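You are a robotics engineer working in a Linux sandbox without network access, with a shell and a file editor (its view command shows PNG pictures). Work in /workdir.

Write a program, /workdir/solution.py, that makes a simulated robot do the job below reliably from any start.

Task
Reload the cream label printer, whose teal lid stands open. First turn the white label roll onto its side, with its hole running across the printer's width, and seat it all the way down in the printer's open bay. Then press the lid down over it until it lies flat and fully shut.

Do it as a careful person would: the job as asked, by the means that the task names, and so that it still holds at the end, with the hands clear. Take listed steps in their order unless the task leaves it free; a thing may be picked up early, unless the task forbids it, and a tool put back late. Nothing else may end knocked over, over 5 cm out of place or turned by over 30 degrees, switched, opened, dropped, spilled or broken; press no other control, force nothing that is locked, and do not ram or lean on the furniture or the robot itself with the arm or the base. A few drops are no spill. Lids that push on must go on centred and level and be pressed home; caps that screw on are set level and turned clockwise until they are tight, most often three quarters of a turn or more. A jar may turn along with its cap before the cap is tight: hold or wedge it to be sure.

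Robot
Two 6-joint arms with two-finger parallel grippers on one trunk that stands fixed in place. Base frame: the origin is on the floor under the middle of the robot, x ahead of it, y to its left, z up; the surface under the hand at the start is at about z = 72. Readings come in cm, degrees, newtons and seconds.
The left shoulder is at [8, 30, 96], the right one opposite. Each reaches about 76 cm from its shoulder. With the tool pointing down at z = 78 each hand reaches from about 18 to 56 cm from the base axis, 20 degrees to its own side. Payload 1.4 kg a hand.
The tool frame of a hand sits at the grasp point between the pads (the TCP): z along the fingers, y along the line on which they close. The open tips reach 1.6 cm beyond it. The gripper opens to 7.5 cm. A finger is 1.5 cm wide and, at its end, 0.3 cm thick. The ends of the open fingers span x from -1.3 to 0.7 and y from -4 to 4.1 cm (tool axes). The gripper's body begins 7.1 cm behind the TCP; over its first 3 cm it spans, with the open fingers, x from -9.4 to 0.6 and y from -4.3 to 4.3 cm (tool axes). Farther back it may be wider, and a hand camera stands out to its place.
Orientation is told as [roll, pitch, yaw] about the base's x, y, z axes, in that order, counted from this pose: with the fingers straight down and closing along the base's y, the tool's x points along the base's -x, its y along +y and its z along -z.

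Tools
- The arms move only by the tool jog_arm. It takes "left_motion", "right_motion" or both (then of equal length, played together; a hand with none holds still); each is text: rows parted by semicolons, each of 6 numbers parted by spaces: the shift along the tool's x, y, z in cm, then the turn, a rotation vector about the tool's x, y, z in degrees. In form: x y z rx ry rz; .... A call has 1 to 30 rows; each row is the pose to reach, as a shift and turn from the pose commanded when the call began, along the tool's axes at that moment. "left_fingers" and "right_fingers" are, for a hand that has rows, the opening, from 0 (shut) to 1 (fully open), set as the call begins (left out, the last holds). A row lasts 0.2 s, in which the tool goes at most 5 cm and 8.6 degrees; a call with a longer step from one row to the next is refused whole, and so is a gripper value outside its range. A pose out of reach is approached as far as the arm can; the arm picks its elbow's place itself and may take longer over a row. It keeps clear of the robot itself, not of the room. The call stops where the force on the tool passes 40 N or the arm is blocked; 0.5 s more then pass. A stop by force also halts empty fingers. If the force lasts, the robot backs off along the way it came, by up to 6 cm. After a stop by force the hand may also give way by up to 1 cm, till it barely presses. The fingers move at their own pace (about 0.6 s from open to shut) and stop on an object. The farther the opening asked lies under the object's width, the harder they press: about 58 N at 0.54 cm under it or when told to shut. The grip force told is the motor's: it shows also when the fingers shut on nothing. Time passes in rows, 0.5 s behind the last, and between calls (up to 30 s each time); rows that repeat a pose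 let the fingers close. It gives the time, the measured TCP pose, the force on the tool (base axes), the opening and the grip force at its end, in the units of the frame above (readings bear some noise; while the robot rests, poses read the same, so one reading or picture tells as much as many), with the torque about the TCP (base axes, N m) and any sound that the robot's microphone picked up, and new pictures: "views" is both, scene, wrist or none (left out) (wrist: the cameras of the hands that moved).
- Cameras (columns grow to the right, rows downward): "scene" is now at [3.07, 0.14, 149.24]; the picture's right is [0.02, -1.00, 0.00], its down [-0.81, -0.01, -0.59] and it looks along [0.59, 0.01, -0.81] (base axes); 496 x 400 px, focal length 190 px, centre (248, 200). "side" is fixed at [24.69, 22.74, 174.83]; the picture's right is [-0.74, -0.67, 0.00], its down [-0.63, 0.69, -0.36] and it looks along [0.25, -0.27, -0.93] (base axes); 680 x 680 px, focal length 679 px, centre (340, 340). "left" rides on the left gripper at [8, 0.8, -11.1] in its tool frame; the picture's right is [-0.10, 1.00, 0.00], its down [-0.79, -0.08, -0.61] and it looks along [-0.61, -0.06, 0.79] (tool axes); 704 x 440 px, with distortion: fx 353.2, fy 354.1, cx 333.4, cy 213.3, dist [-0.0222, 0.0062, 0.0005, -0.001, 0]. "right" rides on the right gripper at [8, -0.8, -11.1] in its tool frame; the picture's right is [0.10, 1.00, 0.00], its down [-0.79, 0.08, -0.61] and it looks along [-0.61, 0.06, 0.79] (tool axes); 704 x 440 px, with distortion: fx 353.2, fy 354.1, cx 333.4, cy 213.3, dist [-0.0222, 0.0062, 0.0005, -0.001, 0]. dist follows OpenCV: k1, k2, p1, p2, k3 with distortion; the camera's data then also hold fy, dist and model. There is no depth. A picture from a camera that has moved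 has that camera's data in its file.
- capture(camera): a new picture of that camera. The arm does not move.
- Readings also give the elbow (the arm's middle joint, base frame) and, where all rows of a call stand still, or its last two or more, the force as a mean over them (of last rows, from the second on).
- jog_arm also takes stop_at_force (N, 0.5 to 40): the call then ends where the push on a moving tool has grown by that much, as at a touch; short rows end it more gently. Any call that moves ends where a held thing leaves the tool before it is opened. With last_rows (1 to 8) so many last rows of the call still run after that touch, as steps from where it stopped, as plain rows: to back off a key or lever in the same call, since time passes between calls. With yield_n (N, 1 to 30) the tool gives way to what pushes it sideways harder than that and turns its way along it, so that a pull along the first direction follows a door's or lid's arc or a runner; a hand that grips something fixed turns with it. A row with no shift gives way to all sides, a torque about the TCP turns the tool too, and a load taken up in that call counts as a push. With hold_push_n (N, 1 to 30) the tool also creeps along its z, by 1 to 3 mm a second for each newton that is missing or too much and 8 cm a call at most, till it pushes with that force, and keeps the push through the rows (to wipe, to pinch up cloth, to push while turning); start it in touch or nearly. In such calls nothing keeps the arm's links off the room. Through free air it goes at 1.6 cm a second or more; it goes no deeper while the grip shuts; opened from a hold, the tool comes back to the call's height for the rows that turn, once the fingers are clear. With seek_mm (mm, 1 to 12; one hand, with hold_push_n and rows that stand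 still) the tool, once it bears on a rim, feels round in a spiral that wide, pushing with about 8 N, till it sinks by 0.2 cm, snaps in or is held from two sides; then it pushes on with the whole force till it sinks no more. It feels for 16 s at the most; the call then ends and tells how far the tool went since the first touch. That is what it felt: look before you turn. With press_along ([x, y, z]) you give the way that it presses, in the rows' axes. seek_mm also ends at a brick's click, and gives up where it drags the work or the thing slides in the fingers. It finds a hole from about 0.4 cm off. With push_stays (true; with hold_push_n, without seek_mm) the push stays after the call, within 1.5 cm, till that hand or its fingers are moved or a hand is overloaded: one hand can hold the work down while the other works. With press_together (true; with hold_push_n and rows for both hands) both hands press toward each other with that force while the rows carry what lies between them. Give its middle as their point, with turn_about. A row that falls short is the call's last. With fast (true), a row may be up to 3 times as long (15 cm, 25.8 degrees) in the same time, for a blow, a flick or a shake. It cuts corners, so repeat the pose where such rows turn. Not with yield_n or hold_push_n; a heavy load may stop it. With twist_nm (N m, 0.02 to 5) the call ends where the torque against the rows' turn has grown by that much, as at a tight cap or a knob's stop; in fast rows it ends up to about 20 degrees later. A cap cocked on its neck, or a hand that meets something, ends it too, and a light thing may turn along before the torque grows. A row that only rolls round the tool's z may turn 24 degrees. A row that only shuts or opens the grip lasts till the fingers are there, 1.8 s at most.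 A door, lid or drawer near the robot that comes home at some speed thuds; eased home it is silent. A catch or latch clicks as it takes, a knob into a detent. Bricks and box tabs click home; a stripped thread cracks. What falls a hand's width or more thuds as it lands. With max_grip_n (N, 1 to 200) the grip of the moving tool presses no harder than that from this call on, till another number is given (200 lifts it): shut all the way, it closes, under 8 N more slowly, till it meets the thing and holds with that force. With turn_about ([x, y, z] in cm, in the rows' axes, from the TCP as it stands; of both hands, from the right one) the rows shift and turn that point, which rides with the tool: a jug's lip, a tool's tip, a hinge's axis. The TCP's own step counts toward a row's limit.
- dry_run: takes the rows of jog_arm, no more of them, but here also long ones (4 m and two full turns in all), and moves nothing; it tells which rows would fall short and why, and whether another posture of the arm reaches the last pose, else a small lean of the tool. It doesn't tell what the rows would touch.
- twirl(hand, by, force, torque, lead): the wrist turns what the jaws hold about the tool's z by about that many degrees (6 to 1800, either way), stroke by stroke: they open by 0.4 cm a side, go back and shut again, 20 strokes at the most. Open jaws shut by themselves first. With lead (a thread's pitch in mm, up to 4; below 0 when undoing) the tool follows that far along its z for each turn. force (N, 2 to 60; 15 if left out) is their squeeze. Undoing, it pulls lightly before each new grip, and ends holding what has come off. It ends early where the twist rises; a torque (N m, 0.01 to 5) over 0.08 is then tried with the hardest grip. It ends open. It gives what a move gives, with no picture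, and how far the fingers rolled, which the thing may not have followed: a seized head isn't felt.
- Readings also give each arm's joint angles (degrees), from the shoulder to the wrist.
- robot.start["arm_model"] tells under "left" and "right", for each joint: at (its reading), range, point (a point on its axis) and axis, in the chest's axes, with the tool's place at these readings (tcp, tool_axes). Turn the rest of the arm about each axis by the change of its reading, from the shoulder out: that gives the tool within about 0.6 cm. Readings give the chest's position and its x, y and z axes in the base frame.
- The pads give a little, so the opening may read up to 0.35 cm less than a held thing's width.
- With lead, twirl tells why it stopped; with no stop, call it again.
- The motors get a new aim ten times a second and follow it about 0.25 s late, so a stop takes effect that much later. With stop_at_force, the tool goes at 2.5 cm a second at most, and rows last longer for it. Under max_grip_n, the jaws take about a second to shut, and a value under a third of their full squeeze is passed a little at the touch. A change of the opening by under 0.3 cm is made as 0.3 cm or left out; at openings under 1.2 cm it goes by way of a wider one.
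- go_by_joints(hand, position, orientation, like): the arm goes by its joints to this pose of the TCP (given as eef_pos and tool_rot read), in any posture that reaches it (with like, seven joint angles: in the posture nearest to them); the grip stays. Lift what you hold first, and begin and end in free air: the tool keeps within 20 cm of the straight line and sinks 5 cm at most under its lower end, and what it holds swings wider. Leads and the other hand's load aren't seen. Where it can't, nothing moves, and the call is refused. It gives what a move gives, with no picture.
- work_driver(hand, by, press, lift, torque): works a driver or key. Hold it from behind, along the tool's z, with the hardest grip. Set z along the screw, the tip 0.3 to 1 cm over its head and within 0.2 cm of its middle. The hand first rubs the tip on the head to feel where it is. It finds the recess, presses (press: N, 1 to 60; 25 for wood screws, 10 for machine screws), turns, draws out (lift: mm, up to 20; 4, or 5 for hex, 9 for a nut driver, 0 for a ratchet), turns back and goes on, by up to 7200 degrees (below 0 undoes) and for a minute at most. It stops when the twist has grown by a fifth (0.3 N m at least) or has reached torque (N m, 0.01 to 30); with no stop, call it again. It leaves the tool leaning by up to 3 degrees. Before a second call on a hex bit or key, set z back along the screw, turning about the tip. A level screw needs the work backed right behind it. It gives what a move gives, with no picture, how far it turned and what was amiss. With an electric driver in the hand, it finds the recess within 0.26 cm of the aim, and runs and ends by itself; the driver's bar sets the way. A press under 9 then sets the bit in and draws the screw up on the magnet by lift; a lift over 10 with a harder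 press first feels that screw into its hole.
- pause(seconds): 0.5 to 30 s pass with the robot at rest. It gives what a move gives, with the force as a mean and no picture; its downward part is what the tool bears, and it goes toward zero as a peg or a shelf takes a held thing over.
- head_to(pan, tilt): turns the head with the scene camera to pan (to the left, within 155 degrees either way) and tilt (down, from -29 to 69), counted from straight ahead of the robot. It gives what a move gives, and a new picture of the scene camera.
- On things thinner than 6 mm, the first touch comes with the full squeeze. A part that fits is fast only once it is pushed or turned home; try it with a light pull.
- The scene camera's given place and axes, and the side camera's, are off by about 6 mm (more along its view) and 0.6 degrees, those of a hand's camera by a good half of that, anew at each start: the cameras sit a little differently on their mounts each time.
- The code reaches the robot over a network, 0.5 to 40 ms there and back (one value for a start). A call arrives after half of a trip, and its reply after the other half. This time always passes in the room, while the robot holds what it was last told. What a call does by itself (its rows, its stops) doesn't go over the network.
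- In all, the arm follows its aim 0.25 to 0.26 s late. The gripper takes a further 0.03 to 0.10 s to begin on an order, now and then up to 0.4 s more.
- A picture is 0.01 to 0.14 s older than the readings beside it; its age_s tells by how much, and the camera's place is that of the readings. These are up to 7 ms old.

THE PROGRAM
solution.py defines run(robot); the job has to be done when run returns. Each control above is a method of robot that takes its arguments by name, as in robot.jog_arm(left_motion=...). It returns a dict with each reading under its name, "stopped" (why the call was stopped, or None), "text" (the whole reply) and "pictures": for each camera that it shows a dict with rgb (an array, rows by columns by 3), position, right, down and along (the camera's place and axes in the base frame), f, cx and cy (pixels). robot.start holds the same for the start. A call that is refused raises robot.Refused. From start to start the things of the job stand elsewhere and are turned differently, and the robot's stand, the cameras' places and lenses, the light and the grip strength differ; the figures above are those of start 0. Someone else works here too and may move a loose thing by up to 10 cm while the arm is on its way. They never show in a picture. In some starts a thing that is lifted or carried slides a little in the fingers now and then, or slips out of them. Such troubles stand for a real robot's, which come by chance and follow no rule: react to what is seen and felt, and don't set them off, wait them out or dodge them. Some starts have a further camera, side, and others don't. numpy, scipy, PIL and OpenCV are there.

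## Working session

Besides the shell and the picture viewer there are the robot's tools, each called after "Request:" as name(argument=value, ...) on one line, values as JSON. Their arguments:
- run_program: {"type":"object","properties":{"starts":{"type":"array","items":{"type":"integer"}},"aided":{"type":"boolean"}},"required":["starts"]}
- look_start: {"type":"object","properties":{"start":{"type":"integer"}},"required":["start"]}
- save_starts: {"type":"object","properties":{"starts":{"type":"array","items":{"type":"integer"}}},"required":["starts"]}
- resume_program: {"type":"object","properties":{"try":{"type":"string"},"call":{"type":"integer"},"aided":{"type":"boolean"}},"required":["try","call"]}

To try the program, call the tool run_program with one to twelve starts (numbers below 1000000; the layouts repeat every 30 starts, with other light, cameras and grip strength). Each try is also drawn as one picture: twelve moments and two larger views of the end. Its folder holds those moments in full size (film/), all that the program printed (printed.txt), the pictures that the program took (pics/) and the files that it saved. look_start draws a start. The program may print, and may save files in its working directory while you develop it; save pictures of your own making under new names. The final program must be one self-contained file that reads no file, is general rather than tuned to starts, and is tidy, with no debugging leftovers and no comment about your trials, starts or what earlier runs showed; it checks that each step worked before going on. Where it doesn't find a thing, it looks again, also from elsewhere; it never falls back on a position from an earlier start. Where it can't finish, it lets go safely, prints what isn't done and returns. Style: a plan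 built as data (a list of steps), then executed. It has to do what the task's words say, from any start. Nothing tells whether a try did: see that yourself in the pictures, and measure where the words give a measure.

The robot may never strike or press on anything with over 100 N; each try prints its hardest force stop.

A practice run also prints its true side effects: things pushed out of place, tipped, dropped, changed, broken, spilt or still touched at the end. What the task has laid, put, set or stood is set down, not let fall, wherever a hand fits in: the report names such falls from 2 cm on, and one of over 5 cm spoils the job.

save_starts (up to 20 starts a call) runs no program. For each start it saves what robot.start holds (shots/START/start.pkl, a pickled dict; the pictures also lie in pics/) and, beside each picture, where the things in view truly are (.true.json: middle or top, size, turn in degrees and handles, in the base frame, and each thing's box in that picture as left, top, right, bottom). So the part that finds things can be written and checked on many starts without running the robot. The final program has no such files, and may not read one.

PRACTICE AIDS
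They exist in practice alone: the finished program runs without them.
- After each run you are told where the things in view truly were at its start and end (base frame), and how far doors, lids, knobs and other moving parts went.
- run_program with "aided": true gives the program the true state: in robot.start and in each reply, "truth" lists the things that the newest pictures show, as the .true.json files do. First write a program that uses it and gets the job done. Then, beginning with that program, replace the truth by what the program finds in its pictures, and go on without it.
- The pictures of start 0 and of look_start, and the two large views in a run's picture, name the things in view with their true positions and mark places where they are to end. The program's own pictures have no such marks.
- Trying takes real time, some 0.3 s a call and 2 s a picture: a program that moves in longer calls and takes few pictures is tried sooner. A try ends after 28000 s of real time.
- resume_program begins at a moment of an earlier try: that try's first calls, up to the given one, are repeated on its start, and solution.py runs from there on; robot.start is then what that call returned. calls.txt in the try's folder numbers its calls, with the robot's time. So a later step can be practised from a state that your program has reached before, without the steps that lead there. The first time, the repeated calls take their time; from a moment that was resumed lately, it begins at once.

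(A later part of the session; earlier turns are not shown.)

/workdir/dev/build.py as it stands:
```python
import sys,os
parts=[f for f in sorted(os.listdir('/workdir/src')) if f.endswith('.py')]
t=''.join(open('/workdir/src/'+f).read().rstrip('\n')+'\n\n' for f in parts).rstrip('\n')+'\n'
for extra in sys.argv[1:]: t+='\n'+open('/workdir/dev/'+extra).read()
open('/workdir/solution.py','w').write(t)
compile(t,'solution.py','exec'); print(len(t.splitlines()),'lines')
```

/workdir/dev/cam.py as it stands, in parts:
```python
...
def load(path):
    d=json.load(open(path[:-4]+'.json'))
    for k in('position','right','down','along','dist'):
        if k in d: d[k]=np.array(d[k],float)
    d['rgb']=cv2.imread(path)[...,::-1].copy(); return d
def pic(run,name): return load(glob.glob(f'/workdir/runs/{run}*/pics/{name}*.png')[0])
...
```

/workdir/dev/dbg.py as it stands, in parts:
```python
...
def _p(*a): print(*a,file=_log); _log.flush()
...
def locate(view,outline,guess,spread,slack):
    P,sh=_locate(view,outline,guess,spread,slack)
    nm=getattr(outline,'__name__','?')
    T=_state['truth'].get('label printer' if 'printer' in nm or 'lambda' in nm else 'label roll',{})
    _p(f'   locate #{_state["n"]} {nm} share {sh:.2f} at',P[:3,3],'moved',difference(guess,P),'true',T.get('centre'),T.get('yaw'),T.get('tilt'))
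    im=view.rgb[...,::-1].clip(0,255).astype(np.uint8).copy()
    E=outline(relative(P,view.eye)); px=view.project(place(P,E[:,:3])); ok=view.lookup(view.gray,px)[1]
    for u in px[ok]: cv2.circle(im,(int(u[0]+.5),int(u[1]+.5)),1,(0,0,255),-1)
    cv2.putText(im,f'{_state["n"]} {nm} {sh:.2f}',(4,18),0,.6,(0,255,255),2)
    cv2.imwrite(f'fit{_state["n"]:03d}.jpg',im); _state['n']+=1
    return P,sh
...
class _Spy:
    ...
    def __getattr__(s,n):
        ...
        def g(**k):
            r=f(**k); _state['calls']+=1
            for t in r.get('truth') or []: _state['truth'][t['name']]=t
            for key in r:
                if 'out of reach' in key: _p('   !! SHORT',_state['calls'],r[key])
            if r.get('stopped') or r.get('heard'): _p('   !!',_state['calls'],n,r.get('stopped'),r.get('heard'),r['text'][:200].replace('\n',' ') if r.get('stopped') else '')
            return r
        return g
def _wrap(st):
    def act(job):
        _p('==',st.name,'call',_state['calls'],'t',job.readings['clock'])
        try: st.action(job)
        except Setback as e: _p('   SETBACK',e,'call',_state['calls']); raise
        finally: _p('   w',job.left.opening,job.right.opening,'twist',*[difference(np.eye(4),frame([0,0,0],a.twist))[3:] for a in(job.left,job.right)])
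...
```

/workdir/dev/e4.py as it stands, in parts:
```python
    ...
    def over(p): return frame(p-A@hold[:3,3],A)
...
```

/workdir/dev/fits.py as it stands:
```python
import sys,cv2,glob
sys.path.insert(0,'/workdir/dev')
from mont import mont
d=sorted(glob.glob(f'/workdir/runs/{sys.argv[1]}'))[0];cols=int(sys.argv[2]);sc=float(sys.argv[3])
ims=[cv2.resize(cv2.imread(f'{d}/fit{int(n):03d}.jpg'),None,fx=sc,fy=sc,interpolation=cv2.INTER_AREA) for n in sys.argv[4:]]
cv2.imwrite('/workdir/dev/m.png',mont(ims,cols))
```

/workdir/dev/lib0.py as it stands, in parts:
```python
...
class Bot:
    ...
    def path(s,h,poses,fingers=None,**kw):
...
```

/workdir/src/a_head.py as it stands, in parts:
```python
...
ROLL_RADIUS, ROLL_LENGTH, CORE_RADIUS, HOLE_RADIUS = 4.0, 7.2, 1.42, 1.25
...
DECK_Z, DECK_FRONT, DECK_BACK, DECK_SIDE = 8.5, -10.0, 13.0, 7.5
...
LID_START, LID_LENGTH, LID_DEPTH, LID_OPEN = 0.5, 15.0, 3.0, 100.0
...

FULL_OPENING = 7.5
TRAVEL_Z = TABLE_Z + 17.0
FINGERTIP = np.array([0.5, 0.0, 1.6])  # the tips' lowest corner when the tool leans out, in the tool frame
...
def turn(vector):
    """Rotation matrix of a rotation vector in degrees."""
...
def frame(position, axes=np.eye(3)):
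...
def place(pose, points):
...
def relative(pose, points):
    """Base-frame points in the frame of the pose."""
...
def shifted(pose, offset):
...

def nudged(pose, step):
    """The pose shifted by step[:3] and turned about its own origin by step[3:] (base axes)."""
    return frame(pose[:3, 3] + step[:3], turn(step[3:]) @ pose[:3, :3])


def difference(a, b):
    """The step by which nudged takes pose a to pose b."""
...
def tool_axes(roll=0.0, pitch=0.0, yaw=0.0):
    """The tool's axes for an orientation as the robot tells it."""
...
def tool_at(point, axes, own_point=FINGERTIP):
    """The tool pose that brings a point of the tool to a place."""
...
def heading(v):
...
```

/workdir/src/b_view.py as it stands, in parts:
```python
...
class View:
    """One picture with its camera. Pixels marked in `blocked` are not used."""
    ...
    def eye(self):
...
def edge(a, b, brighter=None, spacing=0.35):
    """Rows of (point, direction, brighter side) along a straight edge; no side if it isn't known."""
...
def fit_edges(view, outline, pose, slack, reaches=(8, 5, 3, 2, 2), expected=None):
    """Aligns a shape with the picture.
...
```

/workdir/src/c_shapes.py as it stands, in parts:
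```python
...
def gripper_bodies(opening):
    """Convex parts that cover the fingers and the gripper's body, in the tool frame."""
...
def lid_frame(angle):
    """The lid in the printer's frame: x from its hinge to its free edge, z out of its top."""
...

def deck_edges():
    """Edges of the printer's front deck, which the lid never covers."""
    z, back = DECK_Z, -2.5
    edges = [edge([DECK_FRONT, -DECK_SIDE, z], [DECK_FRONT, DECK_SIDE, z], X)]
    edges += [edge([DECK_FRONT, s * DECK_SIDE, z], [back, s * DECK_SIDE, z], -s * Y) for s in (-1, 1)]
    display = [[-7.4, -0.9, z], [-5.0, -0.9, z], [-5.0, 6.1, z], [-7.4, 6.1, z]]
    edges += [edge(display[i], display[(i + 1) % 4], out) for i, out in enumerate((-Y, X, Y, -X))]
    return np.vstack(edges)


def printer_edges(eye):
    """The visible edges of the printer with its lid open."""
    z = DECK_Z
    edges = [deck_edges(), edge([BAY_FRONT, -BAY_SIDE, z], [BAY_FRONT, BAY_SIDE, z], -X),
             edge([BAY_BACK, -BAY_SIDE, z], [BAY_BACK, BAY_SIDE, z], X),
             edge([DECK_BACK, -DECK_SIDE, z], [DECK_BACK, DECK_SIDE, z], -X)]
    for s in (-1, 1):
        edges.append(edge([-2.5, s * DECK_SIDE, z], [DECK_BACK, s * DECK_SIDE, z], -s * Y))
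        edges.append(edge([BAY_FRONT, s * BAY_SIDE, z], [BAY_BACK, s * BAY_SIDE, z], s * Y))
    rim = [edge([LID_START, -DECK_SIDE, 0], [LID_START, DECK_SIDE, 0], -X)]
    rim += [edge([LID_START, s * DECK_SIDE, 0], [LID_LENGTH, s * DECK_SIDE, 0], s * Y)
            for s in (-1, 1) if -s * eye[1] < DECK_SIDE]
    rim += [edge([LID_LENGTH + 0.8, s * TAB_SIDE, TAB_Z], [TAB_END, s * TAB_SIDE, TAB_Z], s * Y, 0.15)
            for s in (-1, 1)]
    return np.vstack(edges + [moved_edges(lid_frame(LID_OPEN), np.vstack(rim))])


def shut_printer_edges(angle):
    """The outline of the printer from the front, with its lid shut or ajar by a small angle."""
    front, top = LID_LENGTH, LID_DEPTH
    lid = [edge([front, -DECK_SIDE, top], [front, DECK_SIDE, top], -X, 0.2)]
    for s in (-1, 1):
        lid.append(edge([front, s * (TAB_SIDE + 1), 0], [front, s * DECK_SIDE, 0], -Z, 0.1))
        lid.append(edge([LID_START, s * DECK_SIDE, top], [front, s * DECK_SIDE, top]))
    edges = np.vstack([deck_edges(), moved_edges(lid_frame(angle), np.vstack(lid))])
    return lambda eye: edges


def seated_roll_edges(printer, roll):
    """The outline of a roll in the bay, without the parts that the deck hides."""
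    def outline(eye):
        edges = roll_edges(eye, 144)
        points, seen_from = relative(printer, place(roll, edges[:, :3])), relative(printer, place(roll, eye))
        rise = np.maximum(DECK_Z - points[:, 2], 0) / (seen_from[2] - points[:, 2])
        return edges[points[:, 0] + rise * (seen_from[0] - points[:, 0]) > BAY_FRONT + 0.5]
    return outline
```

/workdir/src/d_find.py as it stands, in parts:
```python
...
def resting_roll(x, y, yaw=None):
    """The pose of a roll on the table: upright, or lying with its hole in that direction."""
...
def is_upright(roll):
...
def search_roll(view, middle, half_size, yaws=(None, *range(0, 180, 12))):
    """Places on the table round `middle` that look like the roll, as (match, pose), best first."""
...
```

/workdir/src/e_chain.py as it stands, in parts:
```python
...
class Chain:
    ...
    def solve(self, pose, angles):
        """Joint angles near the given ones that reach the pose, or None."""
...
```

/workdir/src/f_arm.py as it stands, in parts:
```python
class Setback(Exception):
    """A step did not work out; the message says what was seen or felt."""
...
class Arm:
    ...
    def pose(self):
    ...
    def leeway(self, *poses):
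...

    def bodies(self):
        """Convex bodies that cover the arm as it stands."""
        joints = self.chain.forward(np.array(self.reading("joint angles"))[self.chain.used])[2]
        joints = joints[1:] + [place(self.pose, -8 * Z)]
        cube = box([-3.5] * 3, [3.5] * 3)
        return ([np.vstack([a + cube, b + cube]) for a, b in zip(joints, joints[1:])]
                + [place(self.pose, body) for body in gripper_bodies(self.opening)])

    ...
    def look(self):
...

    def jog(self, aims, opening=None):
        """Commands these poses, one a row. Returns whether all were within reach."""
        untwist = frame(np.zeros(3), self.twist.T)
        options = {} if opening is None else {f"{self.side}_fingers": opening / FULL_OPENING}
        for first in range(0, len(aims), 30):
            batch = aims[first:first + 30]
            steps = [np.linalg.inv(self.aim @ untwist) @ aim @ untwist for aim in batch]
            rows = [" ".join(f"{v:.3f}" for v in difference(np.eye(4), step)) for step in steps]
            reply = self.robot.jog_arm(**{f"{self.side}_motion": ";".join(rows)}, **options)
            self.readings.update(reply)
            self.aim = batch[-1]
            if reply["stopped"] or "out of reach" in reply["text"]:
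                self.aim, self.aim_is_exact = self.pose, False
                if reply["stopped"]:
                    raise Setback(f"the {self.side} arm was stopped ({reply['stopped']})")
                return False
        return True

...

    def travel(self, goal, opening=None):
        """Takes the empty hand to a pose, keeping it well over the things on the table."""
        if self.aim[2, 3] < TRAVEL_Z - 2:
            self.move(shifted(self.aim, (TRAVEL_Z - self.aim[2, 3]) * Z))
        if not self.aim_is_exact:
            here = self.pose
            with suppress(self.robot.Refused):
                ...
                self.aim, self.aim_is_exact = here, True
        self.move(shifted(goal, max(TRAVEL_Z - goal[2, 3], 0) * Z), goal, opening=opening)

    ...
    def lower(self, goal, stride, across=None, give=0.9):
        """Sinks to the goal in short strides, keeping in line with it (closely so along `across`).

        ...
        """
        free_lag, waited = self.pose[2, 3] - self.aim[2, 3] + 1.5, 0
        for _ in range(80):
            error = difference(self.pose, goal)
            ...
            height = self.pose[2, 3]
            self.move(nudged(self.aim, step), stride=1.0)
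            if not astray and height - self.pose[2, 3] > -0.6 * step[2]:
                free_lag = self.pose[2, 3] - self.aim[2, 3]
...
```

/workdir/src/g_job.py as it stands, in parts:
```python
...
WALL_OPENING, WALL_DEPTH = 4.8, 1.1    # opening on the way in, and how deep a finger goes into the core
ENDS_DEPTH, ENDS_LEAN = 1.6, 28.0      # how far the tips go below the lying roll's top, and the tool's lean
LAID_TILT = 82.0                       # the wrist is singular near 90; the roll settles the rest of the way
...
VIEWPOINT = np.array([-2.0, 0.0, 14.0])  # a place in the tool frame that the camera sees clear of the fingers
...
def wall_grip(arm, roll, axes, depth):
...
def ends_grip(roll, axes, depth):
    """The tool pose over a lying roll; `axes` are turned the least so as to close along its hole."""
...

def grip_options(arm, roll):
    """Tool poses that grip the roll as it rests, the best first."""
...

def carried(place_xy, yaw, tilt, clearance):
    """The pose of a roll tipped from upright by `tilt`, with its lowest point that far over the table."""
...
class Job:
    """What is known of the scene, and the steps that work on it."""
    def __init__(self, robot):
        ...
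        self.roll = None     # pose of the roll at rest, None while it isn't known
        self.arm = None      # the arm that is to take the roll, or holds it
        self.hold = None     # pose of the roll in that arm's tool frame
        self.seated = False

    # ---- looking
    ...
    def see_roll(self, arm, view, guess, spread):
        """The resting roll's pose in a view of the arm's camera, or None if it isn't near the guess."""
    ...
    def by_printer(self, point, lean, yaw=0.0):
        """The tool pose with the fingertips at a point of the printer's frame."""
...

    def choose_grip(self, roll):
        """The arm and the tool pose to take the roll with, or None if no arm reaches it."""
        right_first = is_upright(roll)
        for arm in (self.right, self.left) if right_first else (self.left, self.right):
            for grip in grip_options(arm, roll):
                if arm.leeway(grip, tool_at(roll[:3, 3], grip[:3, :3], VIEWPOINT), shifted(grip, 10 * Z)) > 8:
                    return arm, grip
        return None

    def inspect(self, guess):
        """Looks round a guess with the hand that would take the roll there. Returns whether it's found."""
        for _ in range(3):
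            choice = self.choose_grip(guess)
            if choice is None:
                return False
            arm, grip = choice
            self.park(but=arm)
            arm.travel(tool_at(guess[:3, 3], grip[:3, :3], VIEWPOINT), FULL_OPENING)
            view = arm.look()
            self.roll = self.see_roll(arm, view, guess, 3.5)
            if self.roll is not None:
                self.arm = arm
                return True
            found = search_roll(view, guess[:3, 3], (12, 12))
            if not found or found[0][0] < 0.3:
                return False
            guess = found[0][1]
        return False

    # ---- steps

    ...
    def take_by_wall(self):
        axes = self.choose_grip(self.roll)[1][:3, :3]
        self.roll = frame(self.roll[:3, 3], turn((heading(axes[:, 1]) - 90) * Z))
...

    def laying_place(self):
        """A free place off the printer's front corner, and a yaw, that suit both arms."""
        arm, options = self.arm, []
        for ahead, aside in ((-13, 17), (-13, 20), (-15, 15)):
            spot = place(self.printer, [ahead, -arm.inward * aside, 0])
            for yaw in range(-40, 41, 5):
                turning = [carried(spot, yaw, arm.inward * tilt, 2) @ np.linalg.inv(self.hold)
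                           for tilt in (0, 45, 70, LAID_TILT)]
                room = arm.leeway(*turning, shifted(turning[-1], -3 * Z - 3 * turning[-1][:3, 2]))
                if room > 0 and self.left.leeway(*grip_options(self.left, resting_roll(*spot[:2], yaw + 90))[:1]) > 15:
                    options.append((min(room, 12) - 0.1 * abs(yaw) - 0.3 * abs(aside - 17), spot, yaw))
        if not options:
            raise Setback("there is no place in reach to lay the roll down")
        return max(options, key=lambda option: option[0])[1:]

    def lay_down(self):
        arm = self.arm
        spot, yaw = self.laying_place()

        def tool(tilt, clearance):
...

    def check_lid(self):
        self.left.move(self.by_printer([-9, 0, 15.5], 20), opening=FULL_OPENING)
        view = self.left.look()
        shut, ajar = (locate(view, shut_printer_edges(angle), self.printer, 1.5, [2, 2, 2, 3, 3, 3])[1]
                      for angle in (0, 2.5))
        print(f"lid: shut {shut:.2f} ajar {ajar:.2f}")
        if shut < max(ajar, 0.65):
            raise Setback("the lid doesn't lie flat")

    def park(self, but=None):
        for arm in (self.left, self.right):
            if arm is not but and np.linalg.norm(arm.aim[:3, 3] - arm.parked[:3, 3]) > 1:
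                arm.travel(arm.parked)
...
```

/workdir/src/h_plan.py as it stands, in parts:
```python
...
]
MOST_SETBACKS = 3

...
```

```bash
cd /workdir && cat > dev/ex1.py <<'EOF'
def dry(robot, arm, poses):
    steps=[np.linalg.inv(arm.aim)@p for p in poses]
    rows=[" ".join(f"{v:.3f}" for v in difference(np.eye(4), s)) for s in steps]
    return robot.dry_run(**{f"{arm.side}_motion": ";".join(rows)})
def run(robot):
    job=Job(robot)
    arm=job.right
    roll=resting_roll(32,-19)
    axes=tool_axes(0,0,40)
    grip=wall_grip(arm,roll,axes,WALL_DEPTH)
    grip=grip@frame([0,-0.6,0])
    hold=np.linalg.inv(grip)@frame(roll[:3,3],turn((heading(axes[:,1])-90)*Z))
    first=True
    for y in (-10,-5,0):
      for x in (26,28,30,32):
        line=[]
        for yaw in (-20,-10,0,10,20):
            poses=[carried([x,y],yaw,t,3)@np.linalg.inv(hold) for t in (0,45,70,82)]+[carried([x,y],yaw,82,-0.5)@np.linalg.inv(hold)]
            r=dry(robot,arm,poses)
            short=[f'{k}={str(v)[:160]}' for k,v in r.items() if k not in('text','pictures','truth','stopped')]
            if first or (x==28 and y==-5 and yaw==-20): print(r.keys()); print(r['text']); first=False
            t=r['text']
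            line.append(f"{yaw}:{arm.leeway(*poses):.0f}{'B' if 'body' in t else ''}{'S' if 'short by' in t else ''}")
        print(x,y,' '.join(line))
EOF
python3 dev/build.py ex1.py
```

```text
1110 lines
```

Request:
run_program(starts=[7], aided=true)

```text
start 7: the program ran to its end; ended at 1 s after 60 calls; force stops 0; side effects: none; picture: runs/014_start7/film.png
truly, at the start (base frame, cm): label roll middle [32.5, -19.3, 75.6], turned 63.0 degrees; roll bay top [46.5, 12.0, 73.2], turned -90.0 degrees; printer lid middle [57.5, 12.0, 87.9], turned to 100.0 degrees (shut 0.0, open 100.0); scrubbing brush middle [50.7, 28.0, 76.2], turned 0.0 degrees; label printer cord middle [54.2, 25.6, 76.9]; sponge middle [49.0, 38.0, 73.6]; pulp punnet middle [55.0, -27.0, 75.2], turned -92.0 degrees; label printer middle [41.0, 12.0, 76.2], turned -90.0 degrees; sweet potato middle [55.0, -41.1, 74.2], turned 6.0 degrees; print button middle [34.8, 7.8, 81.4], slid to -0.0 (shut 0.0, open 0.3); sweet potato middle [55.0, -47.6, 74.3], turned 2.0 degrees; lot card middle [30.0, -50.0, 72.0], turned -90.0 degrees; spray bottle middle [65.0, 39.0, 85.5], turned -90.0 degrees; label printer plug middle [65.0, 26.0, 74.1], turned -90.0 degrees; red cull tub middle [54.5, -8.0, 78.0], turned -90.0 degrees; stamp drawer middle [31.8, -32.0, 59.3], slid to 0.0 (shut 0.0, open 38.0)
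truly, at the end (base frame, cm): label roll middle [32.5, -19.3, 75.6], turned 63.0 degrees; roll bay top [46.5, 12.0, 73.2], turned -90.0 degrees; printer lid middle [57.5, 12.0, 87.9], turned to 100.0 degrees (shut 0.0, open 100.0); scrubbing brush middle [50.7, 28.0, 76.2], turned 0.0 degrees; label printer cord middle [54.2, 25.6, 76.9]; sponge middle [49.0, 38.0, 73.6]; pulp punnet middle [55.0, -27.0, 75.2], turned -92.0 degrees; label printer middle [41.0, 12.0, 76.2], turned -90.0 degrees; sweet potato middle [55.0, -41.1, 74.2], turned 6.0 degrees; print button middle [34.8, 7.8, 81.4], slid to -0.0 (shut 0.0, open 0.3); sweet potato middle [55.0, -47.6, 74.3], turned 2.0 degrees; lot card middle [30.0, -50.0, 72.0], turned -90.0 degrees; spray bottle middle [65.0, 39.0, 85.5], turned -90.0 degrees; label printer plug middle [65.0, 26.0, 74.1], turned -90.0 degrees; red cull tub middle [54.5, -8.0, 78.0], turned -90.0 degrees; stamp drawer middle [31.8, -32.0, 59.3], slid to 0.0 (shut 0.0, open 38.0)
truly, parts that move: printer lid turns from 0 (shut) to 100 (open) degrees: 100 at the start, 100 to 100 on the way, 100 at the end; print button slides from 0 (shut) to 3 (open) mm: -0 at the start, -0 to -0 on the way, -0 at the end; stamp drawer slides from 0 (shut) to 380 (open) mm: 0 at the start, 0 to 0 on the way, 0 at the end
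dict_keys(['stopped', 'text', 'right hand would fall short', 'truth', 'pictures'])
right hand would fall short: row 3, 4, 5 (row 3: the arm would meet the robot's body; short by 0.3 cm and 3.0 degrees; no clear posture reaches the last pose from here; it does with the tool turned by [1.0, 4.0, 30.0] degrees about the base axes)
26 -10 -20:-1BS -10:7BS 0:6BS 10:10 20:9
28 -10 -20:-1BS -10:10BS 0:6 10:10 20:5
30 -10 -20:-1BS -10:10 0:6 10:10 20:0
32 -10 -20:-1S -10:10 0:6 10:10 20:-1
26 -5 -20:-1BS -10:-1BS 0:7BS 10:6 20:8
dict_keys(['stopped', 'text', 'right hand would fall short', 'truth', 'pictures'])
right hand would fall short: row 3, 4, 5 (row 3: the arm would meet the robot's body; short by 0.3 cm and 3.0 degrees; no clear posture reaches the last pose from here; it does with the tool turned by [-19.0, 10.0, 21.0] degrees about the base axes)
28 -5 -20:-1BS -10:-1BS 0:11 10:6 20:9
30 -5 -20:-1BS -10:-1S 0:10 10:6 20:9
32 -5 -20:-1S -10:-1 0:10 10:6 20:10
26 0 -20:-1BS -10:-1BS 0:-1BS 10:12 20:6
28 0 -20:-1BS -10:-1BS 0:-1 10:11 20:6
30 0 -20:-1BS -10:-1S 0:3 10:10 20:6
32 0 -20:-1S -10:-1S 0:9 10:9 20:6
```

```bash
cd /workdir && python3 dev/fits.py runs/013_start7 2 1.0 11 14 15 19 29 30
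```

```text
Traceback (most recent call last):
  File "/workdir/dev/fits.py", line 4, in <module>
    d=sorted(glob.glob(f'/workdir/runs/{sys.argv[1]}'))[0];cols=int(sys.argv[2]);sc=float(sys.argv[3])
      ~~~~~~~~~~~~~~~~~~~~~~~~~~~~~~~~~~~~~~~~~~~~~~~~~^^^
IndexError: list index out of range
```

View /workdir/dev/m.png

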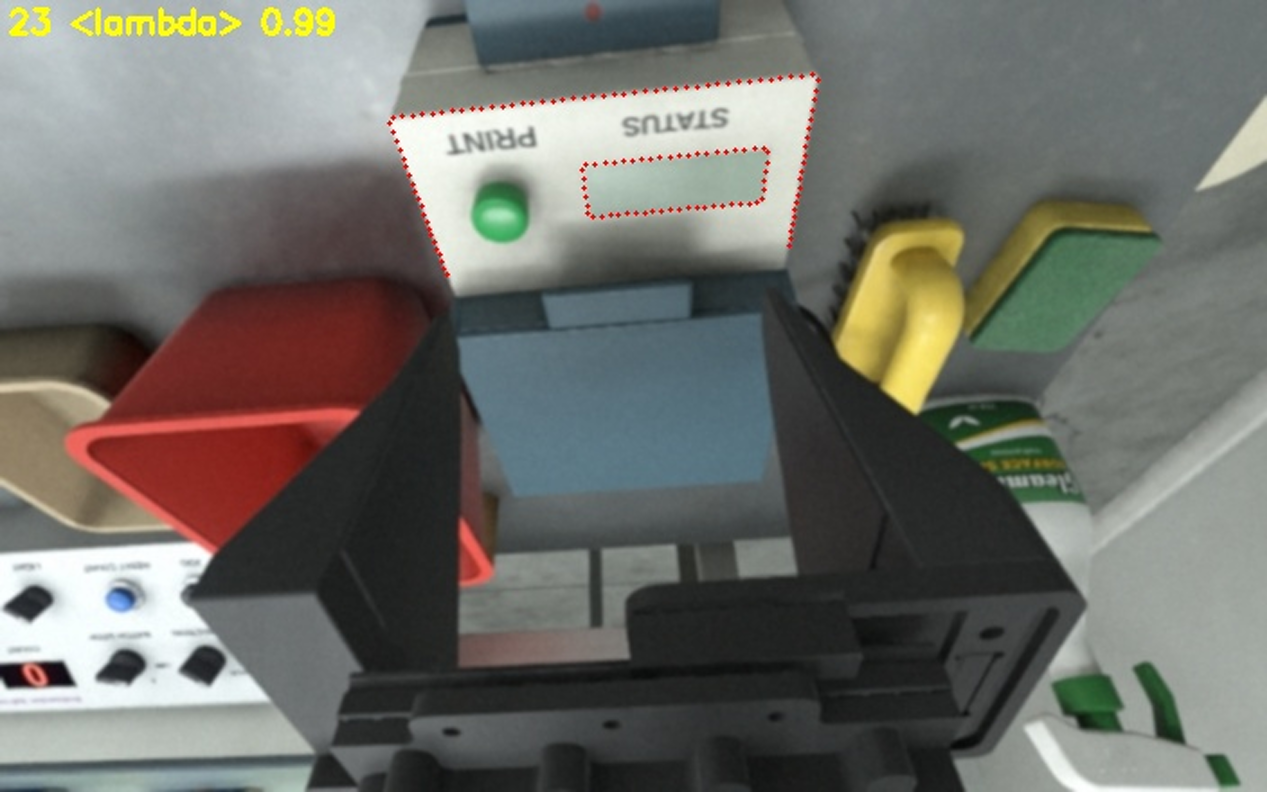

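```bash
cd /workdir && python3 dev/fits.py 013_start7 2 1.0 11 14 15 19 29 30
```

```text
(no output)
```

View /workdir/dev/m.png

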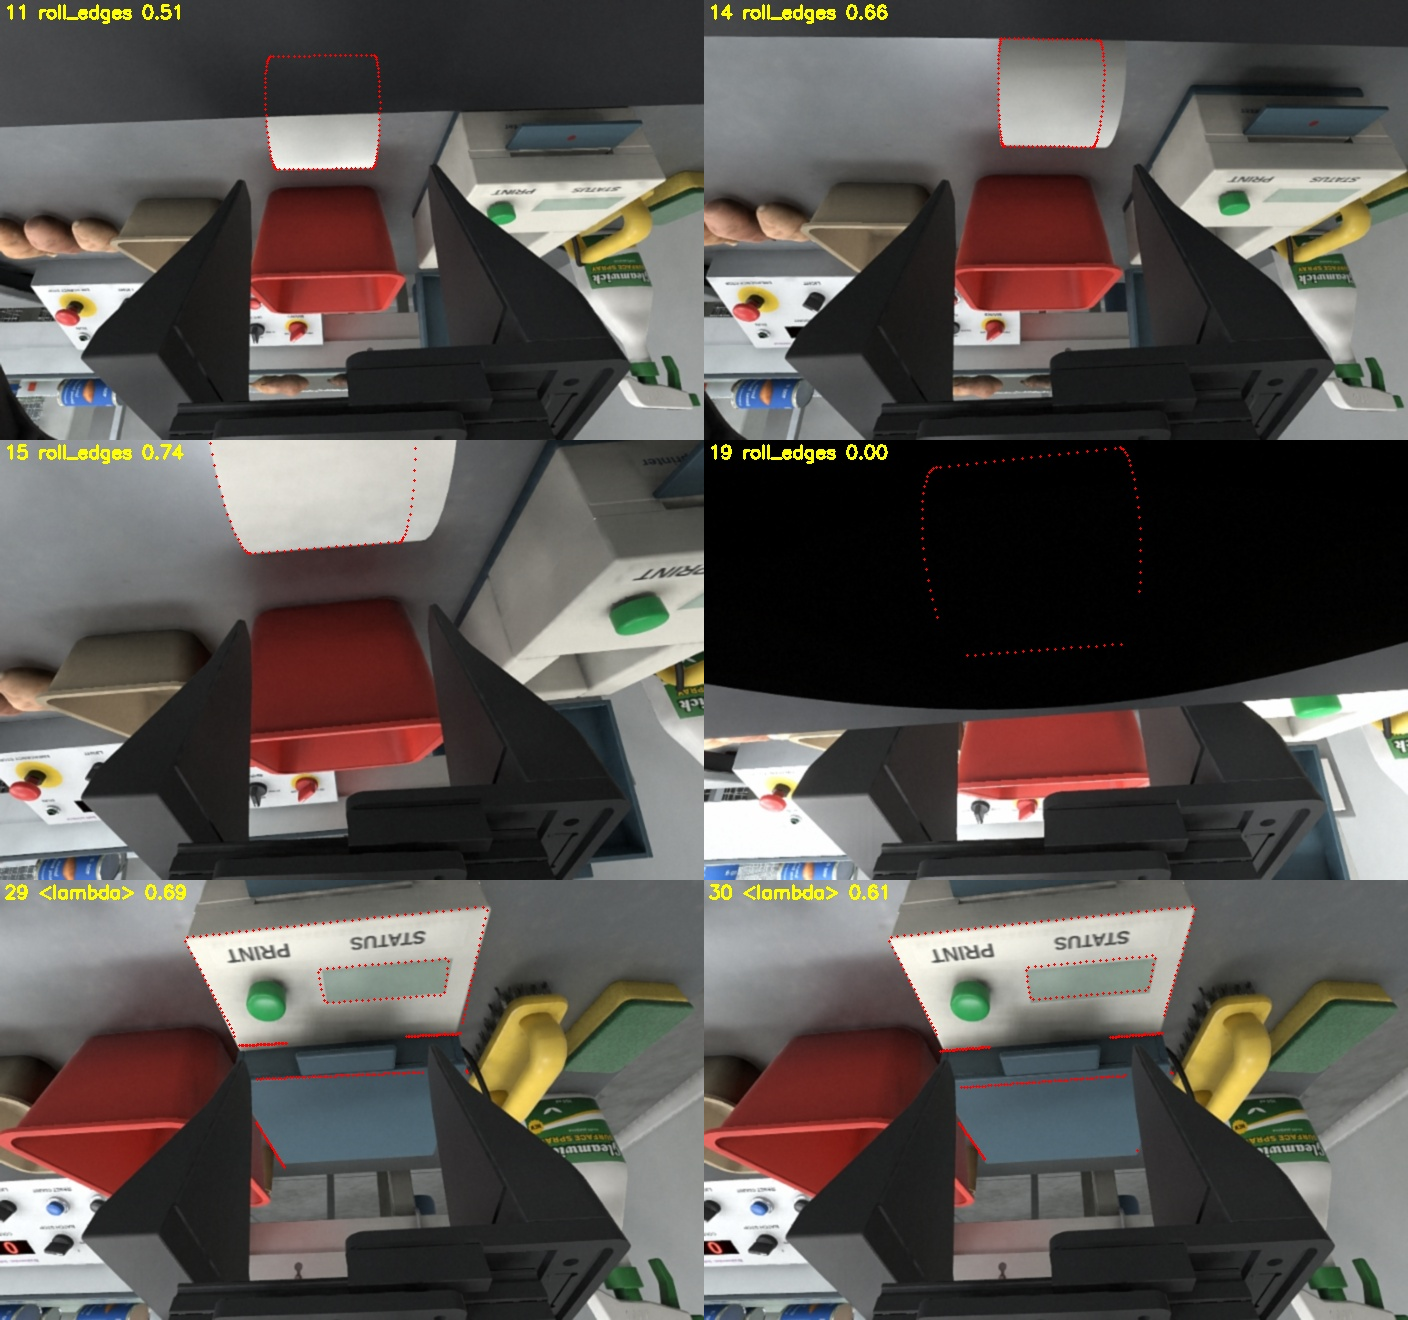

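```bash
cd /workdir && cat dev/V.py | head -40; ls runs/013_start7/film | head -20; python3 - <<'EOF'
import cv2
a=cv2.imread('start0/pics/000_side.png'); b=cv2.imread('runs/013_start7/film.png'); print(a.shape,b.shape)
EOF
```

```text
import sys,os; sys.path.insert(0,'/workdir/dev')
from truth import *; from mont import mont; from cam import load,pic
for f in sorted(os.listdir('/workdir/src')):
    if f[0] in 'abcdefgh' and f.endswith('.py'): exec(compile(open('/workdir/src/'+f).read(),f,'exec'))
def draw(v,items,box=None,sc=1.0):
    im=v.rgb[...,::-1].clip(0,255).astype(np.uint8).copy(); im[v.blocked>0]=im[v.blocked>0]//2+np.array([40,0,40],np.uint8)
    x0,y0,x1,y1=box or (0,0,im.shape[1],im.shape[0])
    im=cv2.resize(im[y0:y1,x0:x1],None,fx=sc,fy=sc,interpolation=cv2.INTER_CUBIC)
    for P,out,col in items:
        E=out(relative(P,v.eye))
        for u in v.project(place(P,E[:,:3])): cv2.circle(im,(int((u[0]-x0+.5)*sc),int((u[1]-y0+.5)*sc)),1,col,-1)
    return im
def txt(im,t): cv2.putText(im,t,(4,16),0,.5,(0,255,255),1); return im
00_0s.png
01_10s.png
02_34s.png
03_54s.png
04_74s.png
05_95s.png
06_109s.png
07_132s.png
08_163s.png
09_203s.png
10_251s.png
11_301s.png
(680, 680, 3) (1000, 1280, 3)
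```

View /workdir/runs/013_start7/film.png

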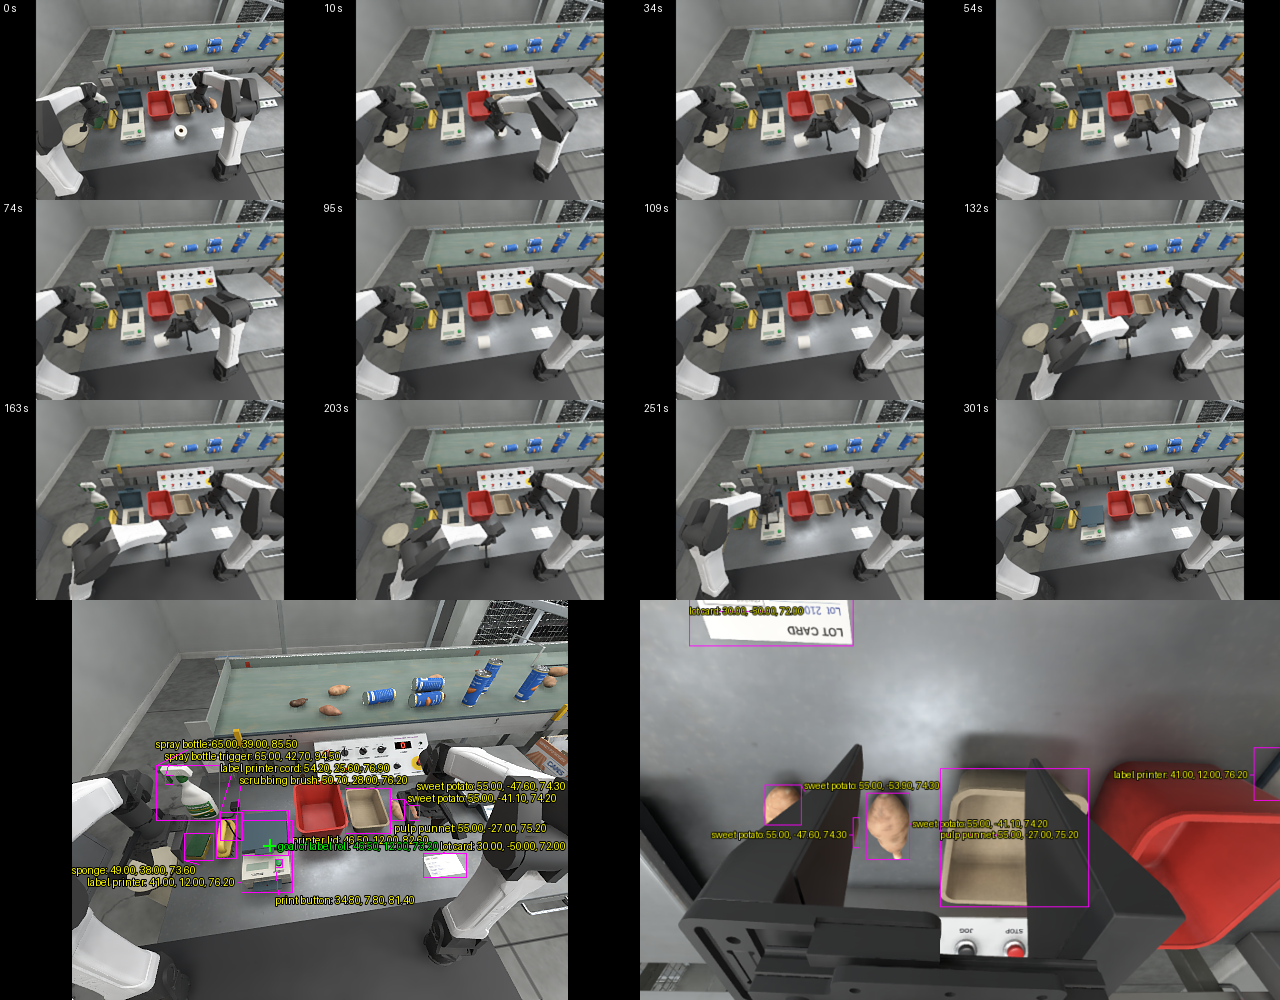

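```bash
cd /workdir && ls runs/013_start7/pics | tr '\n' ' '; cat dev/cam.py | head -30; python3 - <<'EOF'
import sys; sys.path.insert(0,'/workdir/dev')
from V import *
import glob
def edge_ray(f,col,lo,hi):
    p=pic(f); v=View(p); g=v.gray[:,col-3:col+4].mean(1); d=np.abs(np.diff(g))[lo:hi]; r=lo+d.argmax()+.5
    ray=v.pose[:3,:3]@np.r_[(np.array([col,r])-v.centre)/v.focal,1]
    return v.eye,ray,r
fs=sorted(glob.glob('/workdir/runs/013_start7/pics/*.png'))
for f in fs[:24]:
    p=pic(f); print(f.split('/')[-1],np.round(p['position'],1))
EOF
```

```text
000_left.json 000_left.png 000_right.json 000_right.png 000_scene.json 000_scene.png 000_side.json 000_side.png 001_scene.json 001_scene.png 002_scene.json 002_scene.png 008_right.json 008_right.png 010_right.json 010_right.png 016_right.json 016_right.png 025_right.json 025_right.png 028_right.json 028_right.png 031_right.json 031_right.png 125_right.json 125_right.png 127_right.json 127_right.png 129_right.json 129_right.png 136_left.json 136_left.png 138_left.json 138_left.png 141_left.json 141_left.png 142_scene.json 142_scene.png 147_right.json 147_right.png 149_right.json 149_right.png 152_scene.json 152_scene.png 154_left.json 154_left.png 157_left.json 157_left.png 178_left.json 178_left.png 199_left.json 199_left.png 211_left.json 211_left.png 299_left.json 299_left.png 301_left.json 301_left.png 306_left.json 306_left.png 309_left.json 309_left.png 321_left.json 321_left.png 332_left.json 332_left.png 360_left.json 360_left.png import json,cv2,numpy as np,glob
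def load(path):
    d=json.load(open(path[:-4]+'.json'))
    for k in('position','right','down','along','dist'):
        if k in d: d[k]=np.array(d[k],float)
    d['rgb']=cv2.imread(path)[...,::-1].copy(); return d
def pic(run,name): return load(glob.glob(f'/workdir/runs/{run}*/pics/{name}*.png')[0])
def proj(c,P):
    Q=(np.asarray(P,float)-c['position'])@np.array([c['right'],c['down'],c['along']]).T
    x,y=Q[...,0]/Q[...,2],Q[...,1]/Q[...,2]
    if 'dist' in c:
        k1,k2,p1,p2,k3=c['dist'];r2=x*x+y*y;k=1+k1*r2+k2*r2*r2
        x,y=x*k+2*p1*x*y+p2*(r2+2*x*x),y*k+p1*(r2+2*y*y)+2*p2*x*y
    return np.stack([c['f']*x+c['cx'],c.get('fy',c['f'])*y+c['cy']],-1)
def rect(c,o,u,v,ur,vr,ppc=25):
    U,V=np.meshgrid(np.arange(ur[0],ur[1],1/ppc),np.arange(vr[0],vr[1],1/ppc))
    uv=proj(c,np.array(o)+U[...,None]*np.array(u)+V[...,None]*np.array(v)).astype(np.float32)
    return cv2.remap(c['rgb'],uv[...,0],uv[...,1],cv2.INTER_CUBIC)Traceback (most recent call last):
  File "<stdin>", line 10, in <module>
TypeError: pic() missing 1 required positional argument: 'name'
```

```bash
cd /workdir && python3 - <<'EOF'
import sys; sys.path.insert(0,'/workdir/dev')
from V import *
def edge_ray(n,col,lo,hi):
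    p=pic('013_start7',n); v=View(p); g=v.gray[:,col-3:col+4].mean(1); d=np.abs(np.diff(g))[lo:hi]; r=lo+d.argmax()+.5
    ray=v.pose[:3,:3]@np.r_[(np.array([col,r])-v.centre)/v.focal,1]
    print(n,np.round(v.eye,1),r,np.round(ray,2))
    return v.eye[[0,2]],ray[[0,2]]
R=[edge_ray('142_scene',200,270,395),edge_ray('141_left',200,60,170),edge_ray('154_left',200,10,80)]
for i in range(3):
  for j in range(i):
    t=np.linalg.solve(np.c_[R[i][1],-R[j][1]],R[j][0]-R[i][0]); print(i,j,R[i][0]+t[0]*R[i][1])
print(np.round(pic('013_start7','299_left')['position'],1))
EOF
```

```text
142_scene [  3.4  -1.1 149.7] 324.5 [ 0.23  0.18 -1.13]
141_left [ 7.4 -5.7 94.5] 118.5 [ 0.77 -0.37 -0.69]
154_left [10.2 -8.6 94.6] 36.5 [ 0.68 -0.32 -0.9 ]
1 0 [16.48844846 86.26062725]
2 0 [16.46756679 86.36145497]
2 1 [16.66266062 86.10376437]
[14.4 -5.6 87.1]
```

```bash
cd /workdir && cp -r src src_013 && python3 - <<'EOF'
import re
def sub(f,a,b,n=1):
    t=open(f).read(); assert t.count(a)>=1,(f,a); 
    if n==1: assert t.count(a)==1,(f,a,t.count(a))
    open(f,'w').write(t.replace(a,b))
A,C,F,G,H=['src/'+n for n in('a_head.py','c_shapes.py','f_arm.py','g_job.py','h_plan.py')]
sub(A,'''FULL_OPENING = 7.5
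''','''PLATE_FRONT, PLATE_Z = 16.5, 86.3  # the plate that the robot's arms stand on
FULL_OPENING = 7.5
''')
sub(C,open(C).read()[open(C).read().index('def shut_printer_edges'):open(C).read().index('def seated_roll_edges')],
'''def lid_front_edges(eye):
    """The edge between the lid's top and its front, in the lid's frame."""
    return edge([LID_LENGTH, -DECK_SIDE, LID_DEPTH], [LID_LENGTH, DECK_SIDE, LID_DEPTH], -X, 0.2)


''')
sub(C,'def deck_edges():','def deck_edges(eye):')
sub(C,'edges = [deck_edges(), edge','edges = [deck_edges(eye), edge')
sub(F,'''    def bodies(self):''','''    def reaches(self, *poses):
        """Whether the robot finds a way through these poses, with room to spare toward its own body."""
        poses = [shifted(pose, -1.5 * X) for pose in (raised(poses[0], TRAVEL_Z), *poses)]
        return "fall short" not in self.robot.dry_run(**self.motion(poses))["text"]

    def sees(self, point, pose):
        """Whether the camera, with the tool at this pose, looks past the robot's plate to the point."""
        eye = place(pose, self.mount[:3, 3])
        share = np.clip((eye[2] - PLATE_Z) / (eye[2] - point[2]), 0, 1)
        return eye[0] + share * (point[0] - eye[0]) > PLATE_FRONT + 1

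    def bodies(self):''')
t=open(F).read()
i,j=t.index('    def jog(self'),t.index('    def travel(self')
t=t[:i]+'''    def motion(self, aims):
        """The rows that command these poses, as an argument for the robot."""
        untwist = frame(np.zeros(3), self.twist.T)
        steps = [np.linalg.inv(self.aim @ untwist) @ aim @ untwist for aim in aims]
        rows = [" ".join(f"{v:.3f}" for v in difference(np.eye(4), step)) for step in steps]
        return {f"{self.side}_motion": ";".join(rows)}

    def jog(self, aims, opening=None):
        """Commands these poses, one a row. Returns whether all were within reach."""
        options = {} if opening is None else {f"{self.side}_fingers": opening / FULL_OPENING}
        for first in range(0, len(aims), 30):
            batch = aims[first:first + 30]
            reply = self.robot.jog_arm(**self.motion(batch), **options)
            self.readings.update(reply)
            self.aim = batch[-1]
            if reply["stopped"] or "out of reach" in reply["text"]:
                self.aim, self.aim_is_exact = self.pose, False
                if reply["stopped"]:
                    raise Setback(f"the {self.side} arm was stopped ({reply['stopped']})")
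                return False
        return True

    def move(self, *poses, stride=3.0, opening=None):
        """Goes through the poses on straight lines, without making up for the arm's softness.

        A pose out of reach is passed over. Returns whether the last one was reached.
        """
        aims = [aim for a, b in zip((self.aim, *poses), poses) for aim in between(a, b, stride, 6)]
        if self.jog(aims + aims[-1:], opening):
            return True
        if len(poses) > 1:
            gaps = [np.linalg.norm(difference(self.pose, pose) * [3, 3, 3, 1, 1, 1]) for pose in poses[:-1]]
            return self.move(*poses[np.argmin(gaps) + 1:], stride=stride)
        if np.linalg.norm(poses[0][:3, 3] - self.pose[:3, 3]) > 3:
            raise Setback(f"the {self.side} arm doesn't reach far enough")
        return False

'''+t[j:]
open(F,'w').write(t)
sub(F,'self.move(shifted(self.aim, (TRAVEL_Z - self.aim[2, 3]) * Z))','self.move(raised(self.aim, TRAVEL_Z))')
sub(F,'self.move(shifted(goal, max(TRAVEL_Z - goal[2, 3], 0) * Z), goal, opening=opening)','self.move(raised(goal, TRAVEL_Z), goal, opening=opening)')
sub(A,'''def nudged(''','''def raised(pose, z):
    """The pose, lifted to that height if it is lower."""
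    return shifted(pose, max(z - pose[2, 3], 0) * Z)


def nudged(''')
sub(F,'''        free_lag, waited = self.pose[2, 3] - self.aim[2, 3] + 1.5, 0
''','''        free_lag, waited, misses = self.pose[2, 3] - self.aim[2, 3] + 1.5, 0, 0
''')
sub(F,'''            self.move(nudged(self.aim, step), stride=1.0)
''','''            misses += not self.move(nudged(self.aim, step), stride=1.0)
            if misses > 3:
                raise Setback(f"the {self.side} arm doesn't reach down far enough")
''')
EOF
python3 - <<'EOF'
G='/workdir/src/g_job.py'
t=open(G).read()
def rep(a,b):
    global t
    assert t.count(a)==1,(a,t.count(a)); t=t.replace(a,b)
def between(a,b,new):
    global t
    i=t.index(a); j=t.index(b,i); t=t[:i]+new+t[j:]
between('def grip_options','def carried','''def viewing(roll, grip):
    """The tool pose from which the hand looks at the roll before it grips."""
    return tool_at(roll[:3, 3], grip[:3, :3], VIEWPOINT)


def grip_options(arm, roll):
    """Tool poses that grip the roll as it rests, with the joints free and the roll in view; the best first."""
    bearing = heading(roll[:3, 3] - arm.shoulder)
    if is_upright(roll):
        yaw = np.clip(arm.inward * bearing + 15, 30, 70)
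        grips = (wall_grip(arm, roll, tool_axes(0, -lean, arm.inward * (yaw + more)), WALL_DEPTH)
                 for more in (0, 20, -20) for lean in (0, 10, 20, 28, -10))
    else:
        yaw = bearing + (heading(roll[:3, 2]) - bearing) % 180 - 90
        grips = (ends_grip(roll, tool_axes(0, -lean, yaw), ENDS_DEPTH) for lean in (ENDS_LEAN, 18, 8, 38, -2, -12))
    near_side = roll[:3, 3] - ROLL_RADIUS * X
    for grip in grips:
        if (arm.sees(near_side, grip) and arm.sees(near_side, viewing(roll, grip))
                and arm.leeway(grip, viewing(roll, grip), shifted(grip, 10 * Z)) > 8):
            yield grip


''')
between('    def choose_grip','    # ---- steps','''    def choose_grip(self, roll):
        """The arm and the tool pose to take the roll with, or None if no arm reaches it."""
        for arm in (self.right, self.left) if is_upright(roll) else (self.left, self.right):
            for grip in grip_options(arm, roll):
                self.park(but=arm)
                if arm.reaches(viewing(roll, grip), grip):
                    return arm, grip
        return None

    def inspect(self, guess):
        """Looks round a guess with the hand that would take the roll there. Returns whether it's found."""
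        for _ in range(3):
            choice = self.choose_grip(guess)
            if choice is None:
                return False
            arm, grip = choice
            arm.travel(viewing(guess, grip), FULL_OPENING)
            view = arm.look()
            roll = self.see_roll(arm, view, guess, 3.5)
            if roll is not None:
                self.roll, self.arm, self.grip_axes = roll, arm, grip[:3, :3]
                return True
            found = search_roll(view, guess[:3, 3], (12, 12))
            if not found or found[0][0] < 0.3:
                return False
            guess = found[0][1]
        return False

''')
rep('''        self.arm = None      # the arm that is to take the roll, or holds it
        self.hold = None     # pose of the roll in that arm's tool frame
''','''        self.arm = None      # the arm that is to take the roll, or holds it
        self.grip_axes = None  # how that arm's tool is to be turned for it
        self.hold = None     # pose of the roll in that arm's tool frame
''')
t=t.replace('axes = self.choose_grip(self.roll)[1][:3, :3]','axes = self.grip_axes')
between('    def laying_place','    def lay_down','''    def laying_place(self):
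        """A free place off the printer's front corner, and a yaw, that suit both arms."""
        arm, options = self.arm, []
        for ahead, aside in ((-13, 17), (-11, 17), (-13, 20), (-11, 20), (-15, 15), (-12, 14.5)):
            spot = place(self.printer, [ahead, -arm.inward * aside, 0])
            for yaw in range(-40, 41, 5):
                poses = [carried(spot, yaw, arm.inward * tilt, clearance) @ np.linalg.inv(self.hold)
                         for tilt, clearance in ((0, 3), (45, 3), (70, 3), (LAID_TILT, 3), (LAID_TILT, -1))]
                poses.append(shifted(poses[-1], Z - 3 * poses[-1][:3, 2]))
                hand = place(poses[3], gripper_bodies(arm.opening)[0])
                if relative(self.printer, hand)[:, 0].max() < 0.5:
                    merit = min(arm.leeway(*poses), 12) - 0.1 * abs(yaw) - 0.3 * abs(aside - 17) - 0.3 * abs(ahead + 13)
                    options.append((merit, spot, yaw, poses))
        for _, spot, yaw, poses in sorted(options, key=lambda option: -option[0])[:25]:
            if next(grip_options(self.left, resting_roll(*spot[:2], yaw + 90)), None) is not None and arm.reaches(*poses):
                return spot, yaw
        raise Setback("there is no place in reach to lay the roll down")

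''')
between('    def check_lid','    def park','''    def check_lid(self):
        self.left.move(self.by_printer([-9, 0, 15.5], 20), opening=FULL_OPENING)
        view = self.left.look()
        printer, deck_share = locate(view, deck_edges, self.printer, 2, [2, 2, 2, 1, 1, 1.5])
        shut = printer @ lid_frame(0)
        lid, lid_share, _ = fit_edges(view, lid_front_edges, shut, [0.01, 0.01, 1, 0.5, 0.01, 0.01])
        gap = lid[2, 3] - shut[2, 3]
        print(f"lid: deck {deck_share:.2f} lid {lid_share:.2f} gap {gap:.2f}")
        if min(deck_share, lid_share) < 0.5 or gap > 0.4:
            raise Setback("the lid doesn't lie flat")

''')
open(G,'w').write(t)
EOF
sed -i 's/MOST_SETBACKS = 3/MOST_SETBACKS = 4/' src/h_plan.py
python3 - <<'EOF'
t=open('/workdir/dev/dbg.py').read()
t=t.replace("""            for t in r.get('truth') or []: _state['truth'][t['name']]=t
""","""            for t in r.get('truth') or []:
                o=_state['truth'].get(t['name']); _state['truth'][t['name']]=t
                if o and 'centre' in t and 'centre' in o and np.linalg.norm(np.subtract(o['centre'],t['centre']))>1.5 and t['name'] in('label roll','label printer','red cull tub','pulp punnet','scrubbing brush','sponge'):
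                    j=_state['job']
                    if t['name']!='label roll' or not (j and (j.left.holding or j.right.holding)): _p('   ** MOVED',_state['calls'],t['name'],o['centre'],'->',t['centre'],t.get('yaw'),t.get('tilt'))
            if n=='dry_run':
                if 'fall short' in r['text']: _p('   dry',r['text'][:130].replace('\\n',' '))
                return r
""")
t=t.replace("    def act(job):\n","    def act(job):\n        _state['job']=job\n")
t=t.replace("'printer' in nm or 'lambda' in nm","'printer' in nm or 'deck' in nm")
open('/workdir/dev/dbg.py','w').write(t)
EOF
cat > dev/sum.sh <<'EOF'
#!/bin/bash
# usage: sum.sh 015
for d in /workdir/runs/$1_start*; do echo "#### $(basename $d) $(grep '^==' $d/trace.txt | tail -1)"; grep -E '\*\*|!!|SETBACK|dry' $d/trace.txt | grep -v 'None click' | cut -c1-200 | head -${2:-12}; cat $d/printed.txt | tail -${2:-12} | cut -c1-200; done
EOF
chmod +x dev/sum.sh; python3 dev/build.py dbg.py
```

```text
1175 lines
```

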